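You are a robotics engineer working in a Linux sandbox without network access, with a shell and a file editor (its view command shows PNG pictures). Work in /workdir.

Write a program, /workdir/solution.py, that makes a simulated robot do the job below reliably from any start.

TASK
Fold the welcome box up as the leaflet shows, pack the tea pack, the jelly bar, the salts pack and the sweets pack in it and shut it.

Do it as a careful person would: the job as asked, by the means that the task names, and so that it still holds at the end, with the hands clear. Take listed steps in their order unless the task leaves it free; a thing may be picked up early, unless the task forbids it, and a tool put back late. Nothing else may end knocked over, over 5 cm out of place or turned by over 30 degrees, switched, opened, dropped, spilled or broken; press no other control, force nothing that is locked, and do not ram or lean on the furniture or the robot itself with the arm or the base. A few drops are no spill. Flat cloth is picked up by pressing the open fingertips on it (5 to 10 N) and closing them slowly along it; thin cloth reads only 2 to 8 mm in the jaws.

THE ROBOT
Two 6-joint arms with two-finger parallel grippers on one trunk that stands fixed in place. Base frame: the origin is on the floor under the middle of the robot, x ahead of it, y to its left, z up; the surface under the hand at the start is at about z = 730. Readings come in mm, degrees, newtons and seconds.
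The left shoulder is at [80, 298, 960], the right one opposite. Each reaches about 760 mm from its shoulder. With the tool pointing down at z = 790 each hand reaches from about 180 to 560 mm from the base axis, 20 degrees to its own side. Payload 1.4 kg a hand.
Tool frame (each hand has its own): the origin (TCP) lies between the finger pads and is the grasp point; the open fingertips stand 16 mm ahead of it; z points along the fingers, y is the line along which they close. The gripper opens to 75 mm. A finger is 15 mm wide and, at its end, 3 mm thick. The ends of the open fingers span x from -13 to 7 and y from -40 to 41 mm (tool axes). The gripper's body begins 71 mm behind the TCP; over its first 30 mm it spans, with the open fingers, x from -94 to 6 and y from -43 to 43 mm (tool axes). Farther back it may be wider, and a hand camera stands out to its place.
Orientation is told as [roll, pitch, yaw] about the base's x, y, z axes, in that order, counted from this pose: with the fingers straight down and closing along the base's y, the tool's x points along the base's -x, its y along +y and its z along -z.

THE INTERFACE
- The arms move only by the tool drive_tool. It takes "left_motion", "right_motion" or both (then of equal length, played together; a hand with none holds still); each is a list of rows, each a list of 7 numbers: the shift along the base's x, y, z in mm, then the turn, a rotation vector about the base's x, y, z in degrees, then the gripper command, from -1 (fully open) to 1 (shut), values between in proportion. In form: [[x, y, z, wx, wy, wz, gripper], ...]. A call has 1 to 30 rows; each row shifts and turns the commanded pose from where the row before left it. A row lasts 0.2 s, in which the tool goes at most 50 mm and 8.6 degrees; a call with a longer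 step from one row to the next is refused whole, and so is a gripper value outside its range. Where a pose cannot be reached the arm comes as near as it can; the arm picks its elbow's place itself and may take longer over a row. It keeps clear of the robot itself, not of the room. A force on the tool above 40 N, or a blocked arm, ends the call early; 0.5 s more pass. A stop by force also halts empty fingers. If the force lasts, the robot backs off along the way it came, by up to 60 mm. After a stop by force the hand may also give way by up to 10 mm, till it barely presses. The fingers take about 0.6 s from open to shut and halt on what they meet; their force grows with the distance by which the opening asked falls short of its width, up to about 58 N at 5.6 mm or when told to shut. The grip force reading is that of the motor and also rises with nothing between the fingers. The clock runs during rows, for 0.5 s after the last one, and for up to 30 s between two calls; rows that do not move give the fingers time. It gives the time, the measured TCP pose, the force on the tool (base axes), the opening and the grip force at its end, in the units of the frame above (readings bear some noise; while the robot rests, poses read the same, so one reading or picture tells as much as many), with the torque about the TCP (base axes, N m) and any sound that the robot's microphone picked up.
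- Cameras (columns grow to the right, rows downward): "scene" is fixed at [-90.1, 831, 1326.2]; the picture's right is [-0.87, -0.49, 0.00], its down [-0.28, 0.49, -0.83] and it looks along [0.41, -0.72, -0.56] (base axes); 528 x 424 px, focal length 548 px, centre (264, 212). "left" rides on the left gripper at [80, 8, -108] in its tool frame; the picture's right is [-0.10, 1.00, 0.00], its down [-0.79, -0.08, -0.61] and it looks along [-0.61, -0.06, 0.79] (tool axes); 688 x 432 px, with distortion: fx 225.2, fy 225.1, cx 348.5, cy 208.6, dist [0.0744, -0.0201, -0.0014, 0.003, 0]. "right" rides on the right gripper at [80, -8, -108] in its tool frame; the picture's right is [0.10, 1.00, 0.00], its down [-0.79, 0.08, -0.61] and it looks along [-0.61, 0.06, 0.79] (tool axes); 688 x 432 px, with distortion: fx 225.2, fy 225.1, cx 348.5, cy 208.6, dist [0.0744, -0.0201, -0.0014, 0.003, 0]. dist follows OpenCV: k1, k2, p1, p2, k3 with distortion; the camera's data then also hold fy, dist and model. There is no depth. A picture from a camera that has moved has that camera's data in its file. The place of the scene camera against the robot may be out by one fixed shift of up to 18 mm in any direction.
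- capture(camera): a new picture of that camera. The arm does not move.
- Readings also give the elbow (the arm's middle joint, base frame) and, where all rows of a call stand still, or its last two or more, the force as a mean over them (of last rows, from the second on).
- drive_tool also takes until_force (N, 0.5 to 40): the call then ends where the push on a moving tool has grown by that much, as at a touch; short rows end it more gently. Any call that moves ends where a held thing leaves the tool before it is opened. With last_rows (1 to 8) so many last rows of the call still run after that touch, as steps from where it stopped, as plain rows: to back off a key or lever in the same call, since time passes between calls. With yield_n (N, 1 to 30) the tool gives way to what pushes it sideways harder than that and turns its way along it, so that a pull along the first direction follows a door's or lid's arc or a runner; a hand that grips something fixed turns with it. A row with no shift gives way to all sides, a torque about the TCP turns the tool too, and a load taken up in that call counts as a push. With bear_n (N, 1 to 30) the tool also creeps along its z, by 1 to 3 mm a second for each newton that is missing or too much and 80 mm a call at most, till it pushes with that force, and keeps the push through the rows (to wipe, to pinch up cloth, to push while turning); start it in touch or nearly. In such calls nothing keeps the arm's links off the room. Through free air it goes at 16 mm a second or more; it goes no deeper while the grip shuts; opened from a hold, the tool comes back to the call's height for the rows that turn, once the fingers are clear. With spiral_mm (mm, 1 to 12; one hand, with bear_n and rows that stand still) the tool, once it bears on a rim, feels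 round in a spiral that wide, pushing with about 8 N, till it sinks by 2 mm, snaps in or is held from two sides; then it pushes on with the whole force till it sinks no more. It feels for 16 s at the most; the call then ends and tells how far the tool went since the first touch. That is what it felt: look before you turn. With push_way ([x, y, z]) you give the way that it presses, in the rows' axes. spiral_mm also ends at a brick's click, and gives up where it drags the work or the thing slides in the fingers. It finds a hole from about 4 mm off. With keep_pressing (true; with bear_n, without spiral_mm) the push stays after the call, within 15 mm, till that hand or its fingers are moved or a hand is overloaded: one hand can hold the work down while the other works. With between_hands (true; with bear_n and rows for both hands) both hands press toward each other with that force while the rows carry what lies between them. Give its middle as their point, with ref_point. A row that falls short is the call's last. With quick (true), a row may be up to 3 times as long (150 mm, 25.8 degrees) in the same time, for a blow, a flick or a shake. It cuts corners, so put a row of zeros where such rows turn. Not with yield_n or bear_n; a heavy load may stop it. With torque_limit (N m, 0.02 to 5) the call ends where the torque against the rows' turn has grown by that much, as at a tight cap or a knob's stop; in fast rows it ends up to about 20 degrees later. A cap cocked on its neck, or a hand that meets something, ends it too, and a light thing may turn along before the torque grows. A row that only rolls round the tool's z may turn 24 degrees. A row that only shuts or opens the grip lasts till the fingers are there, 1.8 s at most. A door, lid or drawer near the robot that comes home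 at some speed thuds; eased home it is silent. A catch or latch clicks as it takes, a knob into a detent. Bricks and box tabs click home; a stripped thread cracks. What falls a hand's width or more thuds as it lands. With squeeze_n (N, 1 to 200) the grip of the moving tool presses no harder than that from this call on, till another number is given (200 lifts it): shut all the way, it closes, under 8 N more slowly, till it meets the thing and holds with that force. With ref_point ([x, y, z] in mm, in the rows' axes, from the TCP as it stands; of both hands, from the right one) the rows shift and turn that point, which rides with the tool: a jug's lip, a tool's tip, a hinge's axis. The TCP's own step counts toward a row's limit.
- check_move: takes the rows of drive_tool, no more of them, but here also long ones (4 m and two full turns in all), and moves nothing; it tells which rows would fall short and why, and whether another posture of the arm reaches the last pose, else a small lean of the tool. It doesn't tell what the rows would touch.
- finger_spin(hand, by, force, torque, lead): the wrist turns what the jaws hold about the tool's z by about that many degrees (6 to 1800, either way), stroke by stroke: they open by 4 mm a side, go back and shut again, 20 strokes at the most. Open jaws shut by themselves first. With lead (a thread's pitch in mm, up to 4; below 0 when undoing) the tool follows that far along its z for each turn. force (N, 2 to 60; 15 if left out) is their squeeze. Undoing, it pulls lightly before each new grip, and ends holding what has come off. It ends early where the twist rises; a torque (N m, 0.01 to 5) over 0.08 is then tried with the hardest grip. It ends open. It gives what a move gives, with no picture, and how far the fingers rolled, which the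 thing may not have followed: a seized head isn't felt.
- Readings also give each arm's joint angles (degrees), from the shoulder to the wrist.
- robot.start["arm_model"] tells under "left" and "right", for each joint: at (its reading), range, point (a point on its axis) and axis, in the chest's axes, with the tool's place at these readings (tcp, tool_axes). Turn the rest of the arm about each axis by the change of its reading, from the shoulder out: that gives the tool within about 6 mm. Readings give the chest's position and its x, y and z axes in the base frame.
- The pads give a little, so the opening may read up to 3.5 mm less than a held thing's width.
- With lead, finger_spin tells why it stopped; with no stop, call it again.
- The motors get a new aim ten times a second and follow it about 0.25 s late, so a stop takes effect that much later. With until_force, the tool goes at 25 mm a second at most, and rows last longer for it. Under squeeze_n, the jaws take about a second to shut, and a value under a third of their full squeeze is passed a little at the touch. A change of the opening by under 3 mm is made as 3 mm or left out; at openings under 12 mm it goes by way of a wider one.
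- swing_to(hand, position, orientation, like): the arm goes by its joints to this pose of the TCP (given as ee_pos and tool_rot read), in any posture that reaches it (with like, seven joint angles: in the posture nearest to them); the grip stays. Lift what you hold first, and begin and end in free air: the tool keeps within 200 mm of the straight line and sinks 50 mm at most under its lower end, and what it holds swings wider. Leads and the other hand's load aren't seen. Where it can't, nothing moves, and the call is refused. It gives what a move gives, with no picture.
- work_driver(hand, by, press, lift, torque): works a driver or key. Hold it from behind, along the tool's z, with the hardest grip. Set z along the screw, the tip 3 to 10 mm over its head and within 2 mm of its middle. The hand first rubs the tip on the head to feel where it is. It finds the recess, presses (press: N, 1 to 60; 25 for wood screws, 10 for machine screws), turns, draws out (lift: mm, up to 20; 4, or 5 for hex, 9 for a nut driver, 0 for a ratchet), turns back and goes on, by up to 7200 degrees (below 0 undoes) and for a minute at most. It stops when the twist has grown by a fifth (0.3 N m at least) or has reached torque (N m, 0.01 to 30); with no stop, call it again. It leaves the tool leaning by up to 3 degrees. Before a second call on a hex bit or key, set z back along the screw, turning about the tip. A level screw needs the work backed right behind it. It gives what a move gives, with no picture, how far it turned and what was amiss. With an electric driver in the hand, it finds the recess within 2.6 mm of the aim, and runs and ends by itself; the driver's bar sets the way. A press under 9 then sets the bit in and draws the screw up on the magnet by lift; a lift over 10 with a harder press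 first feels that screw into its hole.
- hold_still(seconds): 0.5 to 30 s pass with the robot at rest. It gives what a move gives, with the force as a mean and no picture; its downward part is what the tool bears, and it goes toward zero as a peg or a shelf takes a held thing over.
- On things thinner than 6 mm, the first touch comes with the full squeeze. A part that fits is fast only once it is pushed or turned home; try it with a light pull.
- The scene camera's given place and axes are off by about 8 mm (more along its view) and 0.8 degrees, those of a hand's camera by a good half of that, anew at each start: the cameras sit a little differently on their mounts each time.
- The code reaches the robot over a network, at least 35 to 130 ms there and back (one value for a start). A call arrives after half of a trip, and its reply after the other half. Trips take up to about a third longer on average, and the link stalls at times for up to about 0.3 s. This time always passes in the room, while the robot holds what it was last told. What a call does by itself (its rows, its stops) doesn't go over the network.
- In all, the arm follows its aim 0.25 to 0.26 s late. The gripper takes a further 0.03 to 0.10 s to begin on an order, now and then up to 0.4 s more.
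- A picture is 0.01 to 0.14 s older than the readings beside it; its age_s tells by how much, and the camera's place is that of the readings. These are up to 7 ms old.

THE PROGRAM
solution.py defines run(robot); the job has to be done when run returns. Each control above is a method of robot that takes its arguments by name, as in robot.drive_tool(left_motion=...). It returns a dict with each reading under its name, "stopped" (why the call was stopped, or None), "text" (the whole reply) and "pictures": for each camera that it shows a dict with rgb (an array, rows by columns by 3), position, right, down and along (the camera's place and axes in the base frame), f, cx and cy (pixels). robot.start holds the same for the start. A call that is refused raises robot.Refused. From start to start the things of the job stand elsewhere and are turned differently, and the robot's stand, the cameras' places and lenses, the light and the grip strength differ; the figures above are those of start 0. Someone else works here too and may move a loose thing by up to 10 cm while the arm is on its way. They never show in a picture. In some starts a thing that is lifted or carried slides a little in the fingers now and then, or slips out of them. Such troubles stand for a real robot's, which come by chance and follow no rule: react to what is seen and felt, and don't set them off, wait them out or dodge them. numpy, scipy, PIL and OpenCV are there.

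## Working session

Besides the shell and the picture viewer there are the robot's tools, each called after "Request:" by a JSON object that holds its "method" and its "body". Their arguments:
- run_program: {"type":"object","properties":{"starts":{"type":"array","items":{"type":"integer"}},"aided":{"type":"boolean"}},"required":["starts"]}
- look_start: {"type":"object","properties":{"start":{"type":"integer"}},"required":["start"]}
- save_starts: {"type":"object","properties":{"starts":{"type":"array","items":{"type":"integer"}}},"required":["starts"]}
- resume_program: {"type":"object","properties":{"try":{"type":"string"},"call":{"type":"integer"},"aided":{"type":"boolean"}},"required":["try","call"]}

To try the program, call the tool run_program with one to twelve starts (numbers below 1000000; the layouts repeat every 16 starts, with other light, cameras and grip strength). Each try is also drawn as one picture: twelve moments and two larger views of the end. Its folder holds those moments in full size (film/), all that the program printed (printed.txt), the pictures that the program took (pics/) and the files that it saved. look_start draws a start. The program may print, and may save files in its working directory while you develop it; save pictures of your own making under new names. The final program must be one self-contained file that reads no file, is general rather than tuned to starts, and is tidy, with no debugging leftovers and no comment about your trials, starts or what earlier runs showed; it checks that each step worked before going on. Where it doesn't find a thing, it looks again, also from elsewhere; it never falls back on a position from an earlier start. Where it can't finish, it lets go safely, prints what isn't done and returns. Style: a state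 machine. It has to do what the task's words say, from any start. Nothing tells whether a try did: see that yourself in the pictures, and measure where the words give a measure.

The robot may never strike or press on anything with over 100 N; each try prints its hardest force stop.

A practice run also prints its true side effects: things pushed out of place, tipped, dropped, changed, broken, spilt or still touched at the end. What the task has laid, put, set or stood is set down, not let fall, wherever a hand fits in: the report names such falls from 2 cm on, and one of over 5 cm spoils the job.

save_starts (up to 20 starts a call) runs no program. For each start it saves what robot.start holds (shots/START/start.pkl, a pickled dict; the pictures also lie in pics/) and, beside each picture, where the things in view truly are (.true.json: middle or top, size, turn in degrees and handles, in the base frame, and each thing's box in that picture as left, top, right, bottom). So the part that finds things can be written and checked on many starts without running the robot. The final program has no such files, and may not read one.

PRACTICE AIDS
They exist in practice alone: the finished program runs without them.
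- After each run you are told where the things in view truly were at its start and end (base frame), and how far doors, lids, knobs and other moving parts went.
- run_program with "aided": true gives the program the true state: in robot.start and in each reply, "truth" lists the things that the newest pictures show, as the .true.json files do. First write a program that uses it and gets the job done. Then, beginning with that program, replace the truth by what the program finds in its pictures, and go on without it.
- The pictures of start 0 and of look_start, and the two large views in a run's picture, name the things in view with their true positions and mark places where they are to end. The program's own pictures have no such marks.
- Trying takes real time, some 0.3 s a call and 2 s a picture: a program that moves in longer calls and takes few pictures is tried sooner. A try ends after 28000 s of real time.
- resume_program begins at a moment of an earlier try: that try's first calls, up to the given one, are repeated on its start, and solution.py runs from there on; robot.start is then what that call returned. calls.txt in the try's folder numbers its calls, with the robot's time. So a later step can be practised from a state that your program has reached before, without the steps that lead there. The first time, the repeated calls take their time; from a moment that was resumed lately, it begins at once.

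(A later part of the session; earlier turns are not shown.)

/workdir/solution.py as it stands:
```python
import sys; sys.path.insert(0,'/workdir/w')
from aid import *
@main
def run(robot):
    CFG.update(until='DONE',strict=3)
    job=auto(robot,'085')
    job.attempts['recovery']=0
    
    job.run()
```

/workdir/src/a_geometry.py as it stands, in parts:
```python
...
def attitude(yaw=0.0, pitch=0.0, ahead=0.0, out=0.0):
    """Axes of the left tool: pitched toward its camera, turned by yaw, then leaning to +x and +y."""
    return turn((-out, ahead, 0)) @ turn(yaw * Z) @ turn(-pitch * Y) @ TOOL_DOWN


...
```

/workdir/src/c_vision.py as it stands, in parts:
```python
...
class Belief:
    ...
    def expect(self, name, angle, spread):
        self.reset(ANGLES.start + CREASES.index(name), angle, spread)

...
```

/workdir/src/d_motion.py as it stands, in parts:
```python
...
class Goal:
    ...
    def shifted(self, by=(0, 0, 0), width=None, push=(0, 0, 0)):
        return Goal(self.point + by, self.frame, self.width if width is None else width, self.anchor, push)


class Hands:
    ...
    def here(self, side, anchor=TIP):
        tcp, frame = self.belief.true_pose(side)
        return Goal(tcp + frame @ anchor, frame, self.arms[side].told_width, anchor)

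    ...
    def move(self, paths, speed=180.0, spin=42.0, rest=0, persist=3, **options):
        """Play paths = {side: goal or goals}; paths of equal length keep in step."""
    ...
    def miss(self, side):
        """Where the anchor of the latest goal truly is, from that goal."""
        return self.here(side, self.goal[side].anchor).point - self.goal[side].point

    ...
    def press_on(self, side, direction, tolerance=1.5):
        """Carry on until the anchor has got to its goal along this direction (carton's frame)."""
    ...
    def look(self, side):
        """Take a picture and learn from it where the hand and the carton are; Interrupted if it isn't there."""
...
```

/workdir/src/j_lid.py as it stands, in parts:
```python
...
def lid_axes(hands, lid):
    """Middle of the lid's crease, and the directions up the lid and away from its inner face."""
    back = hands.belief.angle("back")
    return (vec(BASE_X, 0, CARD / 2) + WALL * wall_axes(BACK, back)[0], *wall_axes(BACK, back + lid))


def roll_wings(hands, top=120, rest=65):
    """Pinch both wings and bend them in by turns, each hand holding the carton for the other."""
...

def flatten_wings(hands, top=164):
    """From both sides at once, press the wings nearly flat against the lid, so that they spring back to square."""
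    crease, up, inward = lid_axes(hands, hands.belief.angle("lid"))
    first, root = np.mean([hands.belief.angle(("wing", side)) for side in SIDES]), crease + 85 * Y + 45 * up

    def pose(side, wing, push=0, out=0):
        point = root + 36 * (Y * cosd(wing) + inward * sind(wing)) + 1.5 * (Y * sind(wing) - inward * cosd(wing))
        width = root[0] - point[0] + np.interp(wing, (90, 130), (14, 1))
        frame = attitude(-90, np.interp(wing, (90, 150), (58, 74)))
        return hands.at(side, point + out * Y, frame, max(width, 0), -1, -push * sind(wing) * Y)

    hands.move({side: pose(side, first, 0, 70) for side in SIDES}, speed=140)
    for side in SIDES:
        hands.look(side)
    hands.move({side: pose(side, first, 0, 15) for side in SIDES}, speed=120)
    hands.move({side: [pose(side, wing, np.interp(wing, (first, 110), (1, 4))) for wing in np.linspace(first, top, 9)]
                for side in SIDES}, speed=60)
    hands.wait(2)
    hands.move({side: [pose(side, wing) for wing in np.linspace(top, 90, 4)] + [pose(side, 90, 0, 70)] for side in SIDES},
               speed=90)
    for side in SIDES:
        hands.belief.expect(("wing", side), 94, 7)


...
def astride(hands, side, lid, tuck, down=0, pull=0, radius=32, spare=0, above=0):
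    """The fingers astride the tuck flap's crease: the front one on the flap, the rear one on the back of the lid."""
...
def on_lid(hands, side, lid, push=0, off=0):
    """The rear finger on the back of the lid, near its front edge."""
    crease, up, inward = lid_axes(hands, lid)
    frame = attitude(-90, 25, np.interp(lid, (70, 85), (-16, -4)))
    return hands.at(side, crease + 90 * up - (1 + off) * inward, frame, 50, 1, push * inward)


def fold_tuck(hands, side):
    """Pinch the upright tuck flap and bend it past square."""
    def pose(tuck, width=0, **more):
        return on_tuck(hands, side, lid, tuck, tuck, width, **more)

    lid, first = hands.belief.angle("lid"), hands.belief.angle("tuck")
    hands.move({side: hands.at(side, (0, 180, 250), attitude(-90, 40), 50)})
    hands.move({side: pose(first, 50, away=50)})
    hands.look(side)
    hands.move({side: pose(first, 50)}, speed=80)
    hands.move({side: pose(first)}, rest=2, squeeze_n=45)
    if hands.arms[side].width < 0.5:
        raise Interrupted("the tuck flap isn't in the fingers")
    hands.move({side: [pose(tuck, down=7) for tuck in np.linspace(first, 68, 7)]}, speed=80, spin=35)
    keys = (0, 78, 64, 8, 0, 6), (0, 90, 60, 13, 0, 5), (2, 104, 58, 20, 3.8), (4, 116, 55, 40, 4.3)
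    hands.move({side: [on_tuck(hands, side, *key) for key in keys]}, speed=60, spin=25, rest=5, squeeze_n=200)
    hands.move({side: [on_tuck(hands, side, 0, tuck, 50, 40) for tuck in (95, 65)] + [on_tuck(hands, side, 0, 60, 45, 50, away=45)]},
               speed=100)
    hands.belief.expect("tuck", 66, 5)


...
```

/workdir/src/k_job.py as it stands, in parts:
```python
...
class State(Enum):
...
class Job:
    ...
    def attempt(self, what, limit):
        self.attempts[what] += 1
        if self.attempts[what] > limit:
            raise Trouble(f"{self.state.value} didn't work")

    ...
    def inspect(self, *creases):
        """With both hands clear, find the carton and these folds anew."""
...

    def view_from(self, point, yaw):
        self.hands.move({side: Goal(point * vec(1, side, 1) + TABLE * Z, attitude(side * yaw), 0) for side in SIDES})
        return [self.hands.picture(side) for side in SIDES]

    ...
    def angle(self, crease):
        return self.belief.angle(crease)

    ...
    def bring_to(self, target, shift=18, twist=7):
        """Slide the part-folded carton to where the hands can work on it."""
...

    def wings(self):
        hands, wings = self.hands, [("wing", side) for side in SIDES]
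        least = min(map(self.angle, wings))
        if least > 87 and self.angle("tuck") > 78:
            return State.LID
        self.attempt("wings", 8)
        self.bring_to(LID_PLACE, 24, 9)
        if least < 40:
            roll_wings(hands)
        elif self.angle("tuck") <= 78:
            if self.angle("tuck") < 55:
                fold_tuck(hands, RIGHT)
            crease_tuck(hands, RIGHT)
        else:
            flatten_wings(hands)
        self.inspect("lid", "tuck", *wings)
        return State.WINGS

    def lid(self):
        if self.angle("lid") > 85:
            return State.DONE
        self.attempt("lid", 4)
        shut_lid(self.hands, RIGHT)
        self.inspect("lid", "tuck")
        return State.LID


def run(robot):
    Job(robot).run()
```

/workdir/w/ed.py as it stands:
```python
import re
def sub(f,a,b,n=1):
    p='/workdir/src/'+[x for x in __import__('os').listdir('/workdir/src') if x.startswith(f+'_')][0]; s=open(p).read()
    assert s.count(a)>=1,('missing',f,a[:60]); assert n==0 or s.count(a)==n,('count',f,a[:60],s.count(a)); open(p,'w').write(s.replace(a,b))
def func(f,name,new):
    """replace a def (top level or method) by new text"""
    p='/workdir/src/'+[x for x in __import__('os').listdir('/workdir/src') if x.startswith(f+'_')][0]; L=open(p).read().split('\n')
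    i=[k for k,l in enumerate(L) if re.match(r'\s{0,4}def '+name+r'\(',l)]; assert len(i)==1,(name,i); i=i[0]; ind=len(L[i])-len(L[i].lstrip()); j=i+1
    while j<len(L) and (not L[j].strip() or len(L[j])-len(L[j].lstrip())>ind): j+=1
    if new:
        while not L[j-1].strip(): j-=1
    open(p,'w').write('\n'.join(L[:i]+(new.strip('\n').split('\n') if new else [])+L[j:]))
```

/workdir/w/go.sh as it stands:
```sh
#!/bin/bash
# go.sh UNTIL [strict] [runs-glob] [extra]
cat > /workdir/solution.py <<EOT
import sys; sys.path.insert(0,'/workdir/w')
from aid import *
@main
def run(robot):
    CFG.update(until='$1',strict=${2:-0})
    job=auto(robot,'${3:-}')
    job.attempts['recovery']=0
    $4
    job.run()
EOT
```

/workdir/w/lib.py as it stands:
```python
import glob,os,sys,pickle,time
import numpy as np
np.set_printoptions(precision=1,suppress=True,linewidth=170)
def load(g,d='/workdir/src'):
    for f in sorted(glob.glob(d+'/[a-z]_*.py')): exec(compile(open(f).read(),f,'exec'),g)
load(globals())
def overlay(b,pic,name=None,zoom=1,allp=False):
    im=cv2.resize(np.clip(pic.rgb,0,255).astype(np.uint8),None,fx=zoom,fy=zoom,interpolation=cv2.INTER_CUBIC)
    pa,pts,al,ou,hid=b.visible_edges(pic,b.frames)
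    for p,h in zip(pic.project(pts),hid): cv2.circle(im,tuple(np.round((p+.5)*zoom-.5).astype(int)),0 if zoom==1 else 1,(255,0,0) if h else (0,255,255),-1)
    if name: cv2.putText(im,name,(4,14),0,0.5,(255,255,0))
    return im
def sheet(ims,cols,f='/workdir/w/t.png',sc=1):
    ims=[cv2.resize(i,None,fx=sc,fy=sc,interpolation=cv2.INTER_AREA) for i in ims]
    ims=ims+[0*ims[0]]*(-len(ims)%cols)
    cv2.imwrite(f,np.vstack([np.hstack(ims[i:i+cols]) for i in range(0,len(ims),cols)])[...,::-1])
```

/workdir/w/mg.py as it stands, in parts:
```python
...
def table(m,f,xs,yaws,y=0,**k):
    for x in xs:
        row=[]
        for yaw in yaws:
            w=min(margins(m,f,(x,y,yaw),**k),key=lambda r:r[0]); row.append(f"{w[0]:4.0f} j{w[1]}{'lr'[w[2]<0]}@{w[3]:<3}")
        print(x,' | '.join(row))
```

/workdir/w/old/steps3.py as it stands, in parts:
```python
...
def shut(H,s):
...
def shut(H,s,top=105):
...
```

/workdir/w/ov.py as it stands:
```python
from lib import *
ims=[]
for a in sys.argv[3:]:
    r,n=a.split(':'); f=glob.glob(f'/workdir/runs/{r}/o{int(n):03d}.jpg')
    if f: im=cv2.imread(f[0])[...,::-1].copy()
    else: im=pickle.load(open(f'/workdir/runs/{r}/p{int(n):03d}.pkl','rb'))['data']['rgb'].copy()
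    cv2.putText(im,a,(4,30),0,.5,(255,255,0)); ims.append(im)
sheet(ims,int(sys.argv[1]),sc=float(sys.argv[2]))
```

Request:
{"method": "resume_program", "body": {"try": "085_start0", "call": 470, "aided": true}}

```text
start 0: the program ran to its end; ended at 802 s after 47 calls; force stops 0; side effects: none; picture: runs/087_start0/film.png
truly, at the start (base frame, mm): welcome box middle [411.0, 125.0, 731.0], turned -92.0 degrees; tea pack middle [513.0, 364.0, 738.0], turned 137.0 degrees; welcome box inside top [415.0, 125.0, 732.0], turned -92.0 degrees; jelly bar middle [364.0, 502.0, 738.0], turned -44.0 degrees; salts pack middle [617.0, -112.0, 738.0], turned -129.0 degrees; sweets pack middle [275.0, -58.0, 738.0], turned 57.0 degrees; welcome box right front ear middle [323.0, 13.0, 731.0], turned to -0.0 degrees (shut 90.0, open 0.0); welcome box right wall top middle [405.0, -28.0, 731.0], turned to 0.0 degrees (shut 90.0, open 0.0); welcome box right outer wall middle [406.0, 3.0, 731.0], turned to 0.0 degrees (shut 90.0, open 0.0); welcome box right inner wall middle [403.0, -58.0, 731.0], turned to 0.0 degrees (shut 90.0, open 0.0); welcome box front wall middle [327.0, 128.0, 731.0], turned to 0.0 degrees (shut 90.0, open 0.0); welcome box left front ear middle [333.0, 244.0, 731.0], turned to -0.0 degrees (shut 90.0, open 0.0); welcome box left wall top middle [417.0, 277.0, 731.0], turned to 0.0 degrees (shut 90.0, open 0.0); welcome box left outer wall middle [416.0, 247.0, 731.0], turned to -0.0 degrees (shut 90.0, open 0.0); welcome box left inner wall middle [419.0, 308.0, 731.0], turned to 0.0 degrees (shut 90.0, open 0.0); welcome box right back ear middle [489.0, 6.0, 731.0], turned to 0.0 degrees (shut 90.0, open 0.0)
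truly, at the end (base frame, mm): welcome box middle [357.0, -8.0, 731.0], turned -94.0 degrees; welcome box right wall top middle [350.0, -99.0, 788.0], turned to 87.1 degrees (shut 90.0, open 0.0); welcome box left wall top middle [364.0, 83.0, 788.0], turned to 87.9 degrees (shut 90.0, open 0.0); welcome box right lid wing middle [347.0, -92.0, 774.0], turned to 93.3 degrees (shut 90.0, open 0.0); welcome box right outer wall middle [350.0, -102.0, 760.0], turned to 89.5 degrees (shut 90.0, open 0.0); welcome box left lid wing middle [360.0, 75.0, 774.0], turned to 93.4 degrees (shut 90.0, open 0.0); welcome box left outer wall middle [364.0, 85.0, 760.0], turned to 89.5 degrees (shut 90.0, open 0.0); welcome box lid middle [358.0, -8.0, 795.0], turned to 82.0 degrees (shut 90.0, open 0.0); welcome box tuck flap middle [304.0, -4.0, 776.0], turned to 96.4 degrees (shut 90.0, open 0.0); welcome box front wall middle [301.0, -4.0, 759.0], turned to 89.3 degrees (shut 90.0, open 0.0); welcome box back wall middle [413.0, -13.0, 760.0], turned to 90.9 degrees (shut 90.0, open 0.0)
truly, parts that move: welcome box right front ear turns from 90 (shut) to 0 (open) degrees: -0 at the start, -0 to -0 on the way, -0 at the end; welcome box right wall top turns from 90 (shut) to 0 (open) degrees: 0 at the start, 0 to 87.2 on the way, 87.1 at the end; welcome box right outer wall turns from 90 (shut) to 0 (open) degrees: 0 at the start, 0 to 89.5 on the way, 89.5 at the end; welcome box right inner wall turns from 90 (shut) to 0 (open) degrees: 0 at the start, 0 to 92.1 on the way, 92.1 at the end; welcome box front wall turns from 90 (shut) to 0 (open) degrees: 0 at the start, 0 to 90.6 on the way, 89.3 at the end; welcome box left front ear turns from 90 (shut) to 0 (open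) degrees: -0 at the start, -0 to 89.5 on the way, 89.5 at the end; welcome box left wall top turns from 90 (shut) to 0 (open) degrees: 0 at the start, 0 to 88.1 on the way, 87.9 at the end; welcome box left outer wall turns from 90 (shut) to 0 (open) degrees: -0 at the start, -0 to 89.6 on the way, 89.5 at the end
```

```bash
cd /workdir; S='LFE|LIW|LOW|LWT|RFE|RIW|ROW|RWT|LBE|RBE|FW|BW'; grep -vE "park|inspect|look|fold_t" runs/087*/out.txt | sed -E "s/ ($S)=[-0-9]+//g; s/^ +//" | cut -c1-150 | head -64
```

```text
resume (np.float64(0.0), '/workdir/runs/085_start0/mark_470.pkl')
479 grip_tuck:115 r(19 5 224) e(-4 -5 1) F(-2 0 -1) w49.7 B(384 -5 0)-5 LLW=62 RLW=60 TF=63 
481 grip_tuck:117 r(22 6 188) e(-1 -6 -3) F(0 0 0) w46.9 B(384 -5 0)-5 LLW=62 RLW=60 TF=63 
482 grip_tuck:118 r(21 6 151) e(-5 -6 -4) F(0 0 3) w32.6 B(384 -5 0)-5 LID=3 LLW=62 RLW=60 TF=113 
483 crease_tuck:125 r(40 7 144) e(-4 -7 7) F(0 -1 4) w11.0 B(384 -5 0)-5 LID=3 LLW=62 RLW=60 TF=153 
484 crease_tuck:126 r(20 4 211) e(-3 -3 3) F(-2 0 0) w43.6 B(384 -5 0)-5 LLW=62 RLW=60 TF=85 
485 crease_tuck:128 r(2 182 220) e(2 -2 0) F(1 0 1) w49.5 B(384 -5 0)-5 LLW=62 RLW=60 TF=85 
= 487 review 0.86  err (-2 4 1) TF~84/85 LLW~62/62 RLW~59/60
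# WINGS 470-489 t=751 B(384 -5 0)-5 LLW=62 RLW=60
490 flatten_wings:51 l(22 176 99) e(-2 2 -3) F(0 0 0) w44.2 | r(20 176 103) e(-4 -2 0) F(-1 -1 0) w45.5 B(384 -5 0)-5 LLW=62 RLW=60 
493 flatten_wings:54 l(21 122 96) e(-2 4 -6) F(2 0 0) w44.2 | r(20 121 102) e(-4 -2 -1) F(2 0 0) w45.5 B(384 -5 0)-5 LLW=62 RLW=60 TF=85 
494 flatten_wings:55 l(41 52 102) e(-2 1 0) F(0 0 1) w12.8 | r(42 53 104) e(-1 -2 2) F(0 -1 1) w12.1 B(382 -5 0)-5 LLW=165 RLW=164 TF=82 
496 flatten_wings:58 l(18 160 99) e(0 3 -3) F(1 0 0) w49.7 | r(17 160 103) e(-2 -3 1) F(0 1 0) w50.2 B(382 -5 0)-5 LLW=94 RLW=93 TF=82 
= 498 review 0.81  err (-1 5 1) TF~82/82 LLW~94/94 RLW~93/93
# WINGS 489-500 t=774 B(382 -5 0)-5 LLW=94 RLW=93
501 shut_lid:135 r(-3 182 219) e(-3 -2 -1) F(-3 0 -2) w51.0 B(382 -5 0)-5 LLW=94 RLW=93 TF=82 
502 grip_tuck:115 r(23 3 228) e(-3 -3 4) F(-2 -1 0) w51.0 B(382 -5 0)-5 LLW=94 RLW=93 TF=82 
504 grip_tuck:117 r(24 4 179) e(-3 -4 -3) F(1 2 1) w48.2 B(382 -5 0)-5 LLW=94 RLW=93 TF=82 
505 grip_tuck:118 r(26 5 154) e(-3 -4 -2) F(3 2 1) w32.1 B(382 -5 0)-5 LLW=94 RLW=93 TF=118 
506 shut_lid:138 r(1 2 142) e(2 -3 -1) F(1 0 2) w32.1 B(382 -5 0)-5 LID=12 LLW=94 RLW=93 TF=121 
507 shut_lid:138 r(-22 1 123) e(2 -1 2) F(1 0 2) w35.4 B(382 -5 0)-5 LID=28 LLW=94 RLW=93 TF=122 
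508 shut_lid:138 r(-41 0 94) e(-1 0 1) F(1 1 3) w35.4 B(382 -5 0)-5 LID=50 LLW=94 RLW=93 TF=122 
509 shut_lid:138 r(-50 1 64) e(-4 0 2) F(0 0 1) w45.1 B(383 -5 0)-5 LID=69 LLW=93 RLW=93 TF=115 
510 shut_lid:141 r(-38 5 70) e(-5 -5 -3) F(1 -1 1) w51.3 B(357 -9 0)-4 LID=80 LLW=93 RLW=93 TF=98 
511 shut_lid:144 r(-40 7 56) e(-6 -6 0) F(-1 0 16) w51.3 B(357 -9 0)-4 LID=91 LLW=93 RLW=93 TF=89 
512 shut_lid:145 r(-39 3 73) e(-4 -3 -5) F(0 0 -1) w51.3 B(357 -8 0)-4 LID=82 LLW=93 RLW=93 TF=96 
513 shut_lid:146 r(-35 123 217) e(-5 -2 -3) F(-1 0 -1) w51.3 B(357 -8 0)-4 LID=82 LLW=93 RLW=93 
= 515 review 0.97  err (-1 3 0) LID~114/82 TF~83/96
# LID 500-517 t=802 B(357 -8 0)-4 LID=82 LLW=93 RLW=93 TF=96
```

```bash
cd /workdir; python3 w/ov.py 2 0.9 086_start0:518 086_start0:519 087_start0:515 087_start0:516; python3 - <<'EOF'
import pickle,glob
for r,n in (('086',518),('086',519),('087',515)):
    p=pickle.load(open(glob.glob(f'/workdir/runs/{r}*/p{n}.pkl')[0],'rb'))
    print(r,[(t['name'][12:],t.get('now')) for t in p['truth'] if 'lid' in t['name'] or 'tuck' in t['name']])
print([t for t in p['truth'] if t['name'].endswith(' lid')])
EOF
tail -5 runs/086*/calls.txt | cut -c1-300; ls runs/086*/ | head -30 | tr '\n' ' '
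```

```text
086 [('left lid wing', 95.7), ('right lid wing', 95.8), ('lid', 91.0), ('tuck flap', 97.4)]
086 [('left lid wing', 95.7), ('right lid wing', 95.8), ('lid', 91.0), ('tuck flap', 97.4)]
087 [('right lid wing', 93.3), ('left lid wing', 93.4), ('lid', 82.0), ('tuck flap', 96.4)]
[{'name': 'welcome box lid', 'centre': [358.0, -8.0, 795.0], 'moves': 'turns', 'axis': [-0.08, -1.0, 0.0], 'pivot': [412.0, -13.0, 788.0], 'now': 82.0, 'shut_open': [90.0, 0.0]}]
516 802.3 s drive_tool
517 805.2 s drive_tool
518 805.3 s capture
519 805.4 s capture
520 810.2 s drive_tool
calls.txt film film.png mark_470.pkl mark_490.pkl mark_501.pkl mark_520.pkl o473.jpg o480.jpg o488.jpg o489.jpg o492.jpg o493.jpg o499.jpg o500.jpg o504.jpg o518.jpg o519.jpg out.txt p473.pkl p480.pkl p488.pkl p489.pkl p492.pkl p493.pkl p499.pkl p500.pkl p504.pkl p518.pkl p519.pkl 
```

View /workdir/w/t.png

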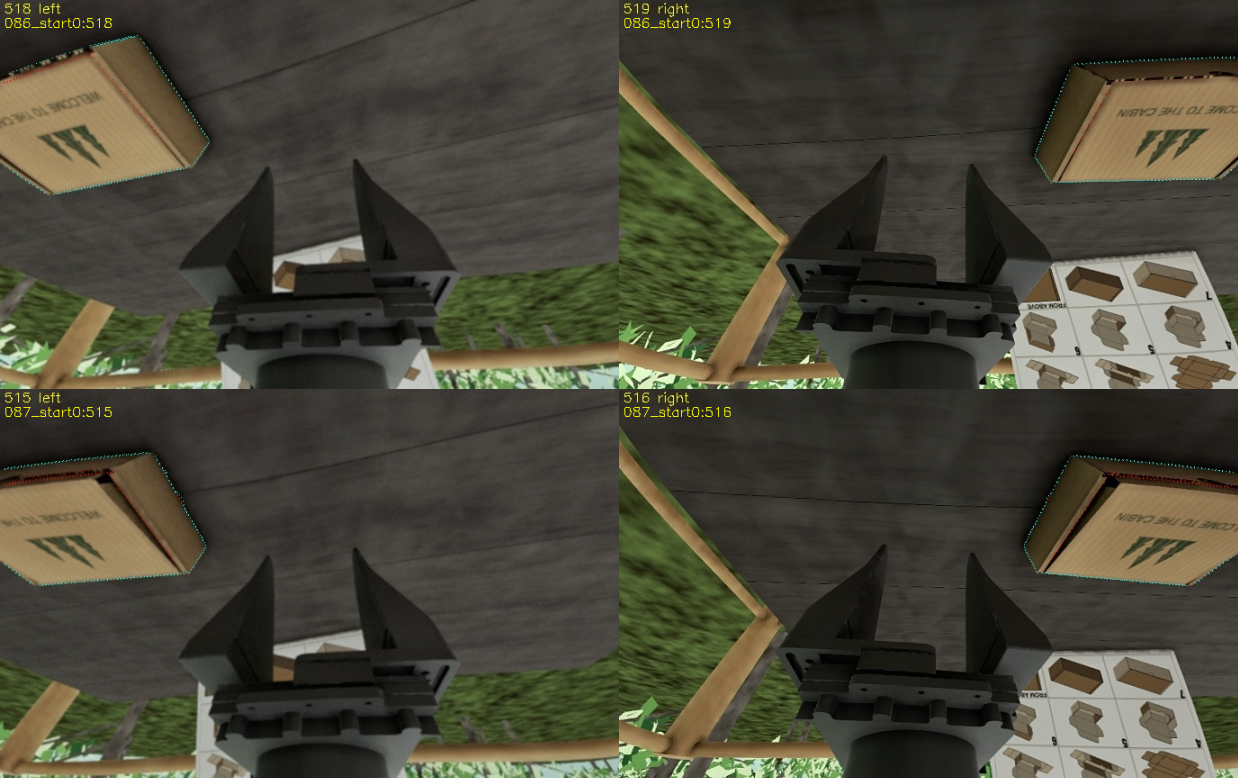

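```bash
cd /workdir/w; cat > e1.py <<'EOF'
from ed import *
sub('j','85 * Y + 45 * up','85 * Y + 56 * up')
sub('j','''        frame = attitude(-90, np.interp(wing, (90, 150), (58, 74)))
        return hands.at(side, point + out * Y, frame,''','''        return hands.at(side, point + out * Y, attitude(-90, 60),''')
func('j','crease_tuck','')
func('j','grip_tuck','')
func('j','on_lid','''def on_lid(hands, side, lid, push=0, off=0, ahead=0, width=68):
    """The rear finger on the back of the lid."""
    crease, up, inward = lid_axes(hands, lid)
    return hands.at(side, crease + 68 * up - (1 + off) * inward, attitude(-90, 25, ahead), width, 1, push * inward)
''')
func('j','shut_lid','''def lead_tuck_in(hands, side, low=70):
    """Hold the tuck flap and the lid as one and lead the flap in behind the front wall; False if it doesn't go in."""
    def pose(lid, tuck, *forces, **more):
        return astride(hands, side, lid, tuck, *forces, **more)

    first = max(hands.belief.angle("lid"), 0)
    hands.move({side: pose(first, 90, spare=18, above=55)})
    hands.look(side)
    hands.move({side: pose(first, 90, spare=13, above=24)}, speed=100)
    hands.move({side: [pose(first, 100, 1.4, spare=9), pose(first, 114, 2.7, spare=1)]}, speed=50)
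    for lids in np.split(np.linspace(first, low, 9)[1:], 4):
        hands.move({side: [pose(lid, 114, np.interp(lid, (10, 45), (2.3, 1.2)), 0.3 + lid / 80) for lid in lids]}, speed=60)
    hands.press_on(side, lid_axes(hands, low)[2], 3)
    hands.move({side: [on_lid(hands, side, low + 1, 2.2, 0, -10, 56), on_lid(hands, side, 80, 3)]}, speed=50)
    return hands.miss(side)[2] < 8


def press_lid(hands, side):
    hands.move({side: [on_lid(hands, side, 86, 5), on_lid(hands, side, 91, 18)]}, speed=60, rest=10)


def leave_lid(hands, side):
    goal = hands.here(side, hands.goal[side].anchor)
    hands.move({side: [goal, goal.shifted(25 * Z)]}, speed=70)
    hands.move({side: over_lid(hands, side)})
''')
sub('j','''def fold_tuck(hands, side):
    """Pinch the upright tuck flap and bend it past square."""''','''def over_lid(hands, side):
    return hands.at(side, (-10, 150, 235), attitude(-90, 35), 50)


def fold_tuck(hands, side):
    """Pinch the upright tuck flap and bend it past square; it has to stay springy to hold the lid shut."""''')
sub('j','''    hands.move({side: hands.at(side, (0, 180, 250), attitude(-90, 40), 50)})
''','''    hands.move({side: over_lid(hands, side)})
''')
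sub('j','''    hands.belief.expect("tuck", 66, 5)''','''    hands.belief.expect("tuck", 64, 5)''')
func('k','wings','''    def wings(self):
        hands, wings = self.hands, [("wing", side) for side in SIDES]
        least = min(map(self.angle, wings))
        if least > 87 and self.angle("tuck") > 52:
            return State.LID
        self.attempt("wings", 8)
        self.bring_to(LID_PLACE, 26, 10)
        if least < 40:
            roll_wings(hands)
        elif least <= 87:
            flatten_wings(hands, 164 + 2 * max(self.attempts["wings"] - 2, 0))
        else:
            fold_tuck(hands, RIGHT)
        self.inspect("lid", "tuck", *wings)
        return State.WINGS
''')
sub('j','def flatten_wings(hands, top=164):','def flatten_wings(hands, top):')
func('k','lid','''    def lid(self):
        hands, side = self.hands, RIGHT
        if self.angle("lid") > 68 and self.gauge_lid() > 86.5:
            return State.DONE
        self.attempt("lid", 5)
        if self.angle("lid") > 68:
            hands.move({side: [over_lid(hands, side), on_lid(hands, side, self.angle("lid"), off=25)]})
            tucked = True
        else:
            self.bring_to(LID_PLACE, 26, 10)
            hands.move({side: over_lid(hands, side)})
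            tucked = lead_tuck_in(hands, side)
        if tucked:
            press_lid(hands, side)
        leave_lid(hands, side)
        self.belief.expect("lid", 88 if tucked else 45, 6)
        self.belief.expect("tuck", 92 if tucked else 64, 6)
        self.inspect("lid", "tuck")
        return State.LID
''')
sub('k','''    def view_from(self, point, yaw):''','''    def gauge_lid(self):
        """The angle of the nearly shut lid; each camera sees its far edge against the table."""
        hands = self.hands
        hands.move({side: hands.at(side, (-30, 165, 150), attitude(0, 5), 60) for side in SIDES})
        self.belief.expect("lid", 84, 5)
        self.belief.expect("tuck", 104, 0.5)
        for side in SIDES:
            hands.look(side)
        return self.angle("lid")

    def view_from(self, point, yaw):''')
EOF
python3 e1.py; cd ..; bash w/go.sh DONE 3 085
```

```text
(no output)
```

Request:
{"method": "resume_program", "body": {"try": "085_start0", "call": 470, "aided": true}}

```text
start 0: the program ran to its end; ended at 886 s after 92 calls; force stops 0; side effects: none; picture: runs/088_start0/film.png
truly, at the start (base frame, mm): welcome box middle [411.0, 125.0, 731.0], turned -92.0 degrees; tea pack middle [513.0, 364.0, 738.0], turned 137.0 degrees; welcome box inside top [415.0, 125.0, 732.0], turned -92.0 degrees; jelly bar middle [364.0, 502.0, 738.0], turned -44.0 degrees; salts pack middle [617.0, -112.0, 738.0], turned -129.0 degrees; sweets pack middle [275.0, -58.0, 738.0], turned 57.0 degrees; welcome box right front ear middle [323.0, 13.0, 731.0], turned to -0.0 degrees (shut 90.0, open 0.0); welcome box right wall top middle [405.0, -28.0, 731.0], turned to 0.0 degrees (shut 90.0, open 0.0); welcome box right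 outer wall middle [406.0, 3.0, 731.0], turned to 0.0 degrees (shut 90.0, open 0.0); welcome box right inner wall middle [403.0, -58.0, 731.0], turned to 0.0 degrees (shut 90.0, open 0.0); welcome box front wall middle [327.0, 128.0, 731.0], turned to 0.0 degrees (shut 90.0, open 0.0); welcome box left front ear middle [333.0, 244.0, 731.0], turned to -0.0 degrees (shut 90.0, open 0.0); welcome box left wall top middle [417.0, 277.0, 731.0], turned to 0.0 degrees (shut 90.0, open 0.0); welcome box left outer wall middle [416.0, 247.0, 731.0], turned to -0.0 degrees (shut 90.0, open 0.0); welcome box left inner wall middle [419.0, 308.0, 731.0], turned to 0.0 degrees (shut 90.0, open 0.0); welcome box right back ear middle [489.0, 6.0, 731.0], turned to 0.0 degrees (shut 90.0, open 0.0)
truly, at the end (base frame, mm): welcome box left wall top middle [393.0, 84.0, 788.0], turned to 87.8 degrees (shut 90.0, open 0.0); welcome box right wall top middle [374.0, -97.0, 788.0], turned to 87.1 degrees (shut 90.0, open 0.0); welcome box left outer wall middle [393.0, 87.0, 760.0], turned to 89.5 degrees (shut 90.0, open 0.0); welcome box left lid wing middle [392.0, 77.0, 765.0], turned to 94.4 degrees (shut 90.0, open 0.0); welcome box left inner wall middle [393.0, 82.0, 760.0], turned to 91.6 degrees (shut 90.0, open 0.0); welcome box right outer wall middle [374.0, -99.0, 760.0], turned to 89.5 degrees (shut 90.0, open 0.0); welcome box right lid wing middle [374.0, -89.0, 765.0], turned to 94.2 degrees (shut 90.0, open 0.0); welcome box right inner wall middle [374.0, -94.0, 760.0], turned to 92.1 degrees (shut 90.0, open 0.0); welcome box lid middle [384.0, -6.0, 786.0], turned to 91.5 degrees (shut 90.0, open 0.0); welcome box front wall middle [327.0, 0.0, 759.0], turned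 to 89.4 degrees (shut 90.0, open 0.0); welcome box tuck flap middle [330.0, -1.0, 758.0], turned to 88.0 degrees (shut 90.0, open 0.0); welcome box back wall middle [439.0, -12.0, 760.0], turned to 90.7 degrees (shut 90.0, open 0.0); welcome box leaflet middle [796.0, 111.0, 863.0], turned -82.0 degrees
truly, parts that move: welcome box right front ear turns from 90 (shut) to 0 (open) degrees: -0 at the start, -0 to -0 on the way, -0 at the end; welcome box right wall top turns from 90 (shut) to 0 (open) degrees: 0 at the start, 0 to 87.2 on the way, 87.1 at the end; welcome box right outer wall turns from 90 (shut) to 0 (open) degrees: 0 at the start, 0 to 89.5 on the way, 89.5 at the end; welcome box right inner wall turns from 90 (shut) to 0 (open) degrees: 0 at the start, 0 to 92.1 on the way, 92.1 at the end; welcome box front wall turns from 90 (shut) to 0 (open) degrees: 0 at the start, 0 to 90.6 on the way, 89.4 at the end; welcome box left front ear turns from 90 (shut) to 0 (open) degrees: -0 at the start, -0 to 89.5 on the way, 89.5 at the end; welcome box left wall top turns from 90 (shut) to 0 (open) degrees: 0 at the start, 0 to 88.1 on the way, 87.8 at the end; welcome box left outer wall turns from 90 (shut) to 0 (open) degrees: -0 at the start, -0 to 89.6 on the way, 89.5 at the end
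```

```bash
cd /workdir; S='LFE|LIW|LOW|LWT|RFE|RIW|ROW|RWT|LBE|RBE|FW|BW'; grep -vE "park|inspect|flatten|fold_t" runs/088*/out.txt | sed -E "s/ ($S|LLW|RLW)=[-0-9]+//g; s/^ +//" | cut -c1-150 | head -64
```

```text
resume (np.float64(0.0), '/workdir/runs/085_start0/mark_470.pkl')
= 479 review 0.82  err (0 4 0) LLW~97/95 RLW~95/94
# WINGS 470-481 t=735 B(383 -5 0)-5
= 491 review 0.83  err (-1 4 0) TF~59/nan LLW~95/94 RLW~95/94
# WINGS 481-493 t=762 B(385 -4 0)-5
494 lid:371 r(-12 154 237) e(-3 -4 2) F(0 0 0) w49.5 B(385 -4 0)-5 TF=59 
495 lead_tuck_in:120 r(20 4 224) e(-1 -4 2) F(-3 -1 -2) w52.6 B(385 -4 0)-5 TF=59 
496 lead_tuck_in:121 look r d (2 -1 3) err (-1 5 0) 
497 lead_tuck_in:122 r(21 4 190) e(-1 -4 -1) F(0 0 -1) w46.6 B(385 -4 0)-5 TF=59 
498 lead_tuck_in:123 r(22 4 154) e(-3 -4 0) F(1 1 3) w31.9 B(385 -4 0)-5 TF=115 
499 lead_tuck_in:125 r(1 3 143) e(3 -3 2) F(1 1 3) w32.1 B(385 -4 0)-5 LID=11 TF=121 
500 lead_tuck_in:125 r(-21 2 124) e(4 -2 4) F(1 0 3) w35.2 B(385 -4 0)-5 LID=26 TF=122 
501 lead_tuck_in:125 r(-38 2 96) e(2 -2 3) F(-2 1 2) w35.2 B(385 -4 0)-5 LID=46 TF=124 
502 lead_tuck_in:125 r(-44 0 70) e(2 -1 6) F(-1 0 3) w43.3 B(389 -4 0)-6 LID=63 TF=120 
503 lead_tuck_in:126 r(-44 0 63) e(3 0 7) F(0 0 2) w44.0 B(391 -4 0)-6 LID=69 TF=117 
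504 lead_tuck_in:127 r(-11 5 70) e(-1 -5 -1) F(0 -1 2) w67.8 B(384 -6 0)-6 LID=79 TF=99 
505 press_lid:132 r(-19 12 54) e(-8 -11 -3) F(-1 -1 18) w67.5 B(383 -6 0)-6 LID=91 TF=89 
506 leave_lid:137 r(-22 16 79) e(-3 -4 0) F(-1 -2 1) w67.5 B(383 -6 0)-6 LID=91 TF=89 
507 leave_lid:138 r(-8 153 238) e(1 -3 3) F(1 0 0) w49.5 B(383 -6 0)-6 LID=91 
= 509 review 1.00  err (0 4 0) LID~113/91 TF~91/89
# LID 493-511 t=794 B(383 -6 0)-6 LID=91 TF=89
512 gauge_lid:74 l(-32 166 146) e(-2 1 -4) F(0 0 0) w59.2 | r(-32 167 151) e(-2 -2 1) F(-1 -1 0) w58.5 B(383 -6 0)-6 LID=91 TF=89 
513 gauge_lid:78 look l d (2 1 0) err (-1 4 0) LID~85/91 TF~104/89
514 gauge_lid:78 look r d (1 -1 -1) err (-1 4 0) LID~85/91 TF~104/89
515 lid:367 r(-10 7 92) e(0 -7 3) F(-1 0 0) w67.5 B(383 -6 0)-6 LID=91 TF=89 
516 press_lid:132 r(-24 18 55) e(-13 -17 -2) F(-2 -1 20) w67.5 B(383 -6 0)-6 LID=92 TF=88 
517 leave_lid:137 r(-26 22 80) e(-3 -4 0) F(1 1 0) w67.5 B(383 -6 0)-6 LID=92 TF=88 
518 leave_lid:138 r(-10 153 236) e(-1 -3 1) F(0 0 -1) w49.9 B(383 -6 0)-6 LID=92 TF=88 
= 520 review 0.99  err (0 4 0) LID~108/92 TF~92/88
# LID 511-522 t=816 B(383 -6 0)-6 LID=92 TF=88
523 gauge_lid:74 l(-33 166 148) e(-3 1 -2) F(0 0 0) w59.2 | r(-34 168 154) e(-4 -2 4) F(0 -1 0) w59.0 B(383 -6 0)-6 LID=92 TF=88 
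524 gauge_lid:78 look l d (2 1 0) err (-1 4 0) LID~85/92 TF~104/88
525 gauge_lid:78 look r d (1 -1 0) err (-1 4 0) LID~85/92 TF~104/88
526 lid:367 r(-11 6 96) e(-1 -6 8) F(-1 -1 1) w68.0 B(383 -6 0)-6 LID=92 TF=88 
527 press_lid:132 r(-25 18 54) e(-14 -17 -3) F(-2 -1 20) w67.8 B(383 -6 0)-6 LID=92 TF=88 
528 leave_lid:137 r(-26 23 81) e(-2 -4 2) F(1 0 1) w68.0 B(383 -6 0)-6 LID=92 TF=88 
529 leave_lid:138 r(-11 153 237) e(-1 -3 2) F(1 0 0) w49.9 B(383 -6 0)-6 LID=92 TF=88 
= 531 review 0.99  err (0 4 0) LID~113/92 TF~91/88
# LID 522-533 t=837 B(383 -6 0)-6 LID=92 TF=88
534 gauge_lid:74 l(-34 165 148) e(-4 1 -2) F(-2 0 0) w59.2 | r(-31 167 153) e(-1 -2 3) F(-2 0 -1) w59.0 B(383 -6 0)-6 LID=92 TF=88 
535 gauge_lid:78 look l d (2 1 0) err (0 4 0) LID~85/92 TF~104/88
536 gauge_lid:78 look r d (1 -1 0) err (-1 4 0) LID~85/92 TF~104/88
537 lid:367 r(-8 5 93) e(2 -5 4) F(0 -1 0) w68.0 B(383 -6 0)-6 LID=92 TF=88 
538 press_lid:132 r(-25 20 54) e(-14 -19 -3) F(-3 0 19) w67.8 B(383 -6 0)-6 LID=92 TF=88 
539 leave_lid:137 r(-26 23 81) e(-1 -3 2) F(0 0 -1) w68.0 B(383 -6 0)-6 LID=92 TF=88 
540 leave_lid:138 r(-8 155 236) e(1 -6 1) F(1 0 0) w49.9 B(383 -6 0)-6 LID=92 TF=88 
= 542 review 0.98  err (0 4 0) LID~113/92 TF~91/88
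# LID 533-544 t=858 B(383 -6 0)-6 LID=92 TF=88
545 gauge_lid:74 l(-32 168 148) e(-2 3 -2) F(0 1 0) w59.2 | r(-30 169 154) e(0 -4 4) F(-1 0 0) w59.0 B(383 -6 0)-6 LID=92 TF=88 
546 gauge_lid:78 look l d (2 1 0) err (0 4 0) LID~85/92 TF~104/88
547 gauge_lid:78 look r d (1 -1 0) err (-1 4 0) LID~85/92 TF~104/88
548 lid:367 r(-10 3 89) e(1 -3 0) F(-1 -1 -1) w67.5 B(383 -6 0)-6 LID=92 TF=88 
549 press_lid:132 r(-23 17 54) e(-12 -16 -3) F(-1 0 20) w67.3 B(383 -6 0)-6 LID=92 TF=88 
550 leave_lid:137 r(-22 21 80) e(0 -4 1) F(1 0 0) w67.5 B(383 -6 0)-6 LID=92 TF=88 
551 leave_lid:138 r(-11 157 236) e(-2 -7 1) F(-1 0 0) w49.5 B(383 -6 0)-6 LID=92 TF=88 
= 553 review 0.99  err (0 4 0) LID~113/92 TF~91/88
# LID 544-555 t=880 B(383 -6 0)-6 LID=92 TF=88
556 gauge_lid:74 l(-35 164 149) e(-5 0 -1) F(-1 1 0) w59.2 | r(-31 168 153) e(-1 -3 3) F(-1 -1 0) w58.7 B(383 -6 0)-6 LID=92 TF=88 
557 gauge_lid:78 look l d (2 1 0) err (0 4 0) LID~85/92 TF~104/88
558 gauge_lid:78 look r d (1 -1 0) err (-1 4 0) LID~85/92 TF~104/88
559 withdraw:131 l(-36 166 146) e(-4 1 -3) F(1 0 0) B(383 -6 0)-6 LID=92 TF=88 
560 withdraw:133 l(-40 184 190) e(-4 -1 -4) F(1 0 0) B(383 -6 0)-6 LID=92 TF=88 
561 withdraw:131 r(-28 172 154) e(0 -4 1) F(1 0 0) B(383 -6 0)-6 LID=92 TF=88 
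562 withdraw:133 r(-28 194 199) e(0 -6 2) F(-1 0 0) B(383 -6 0)-6 LID=92 TF=88 
```

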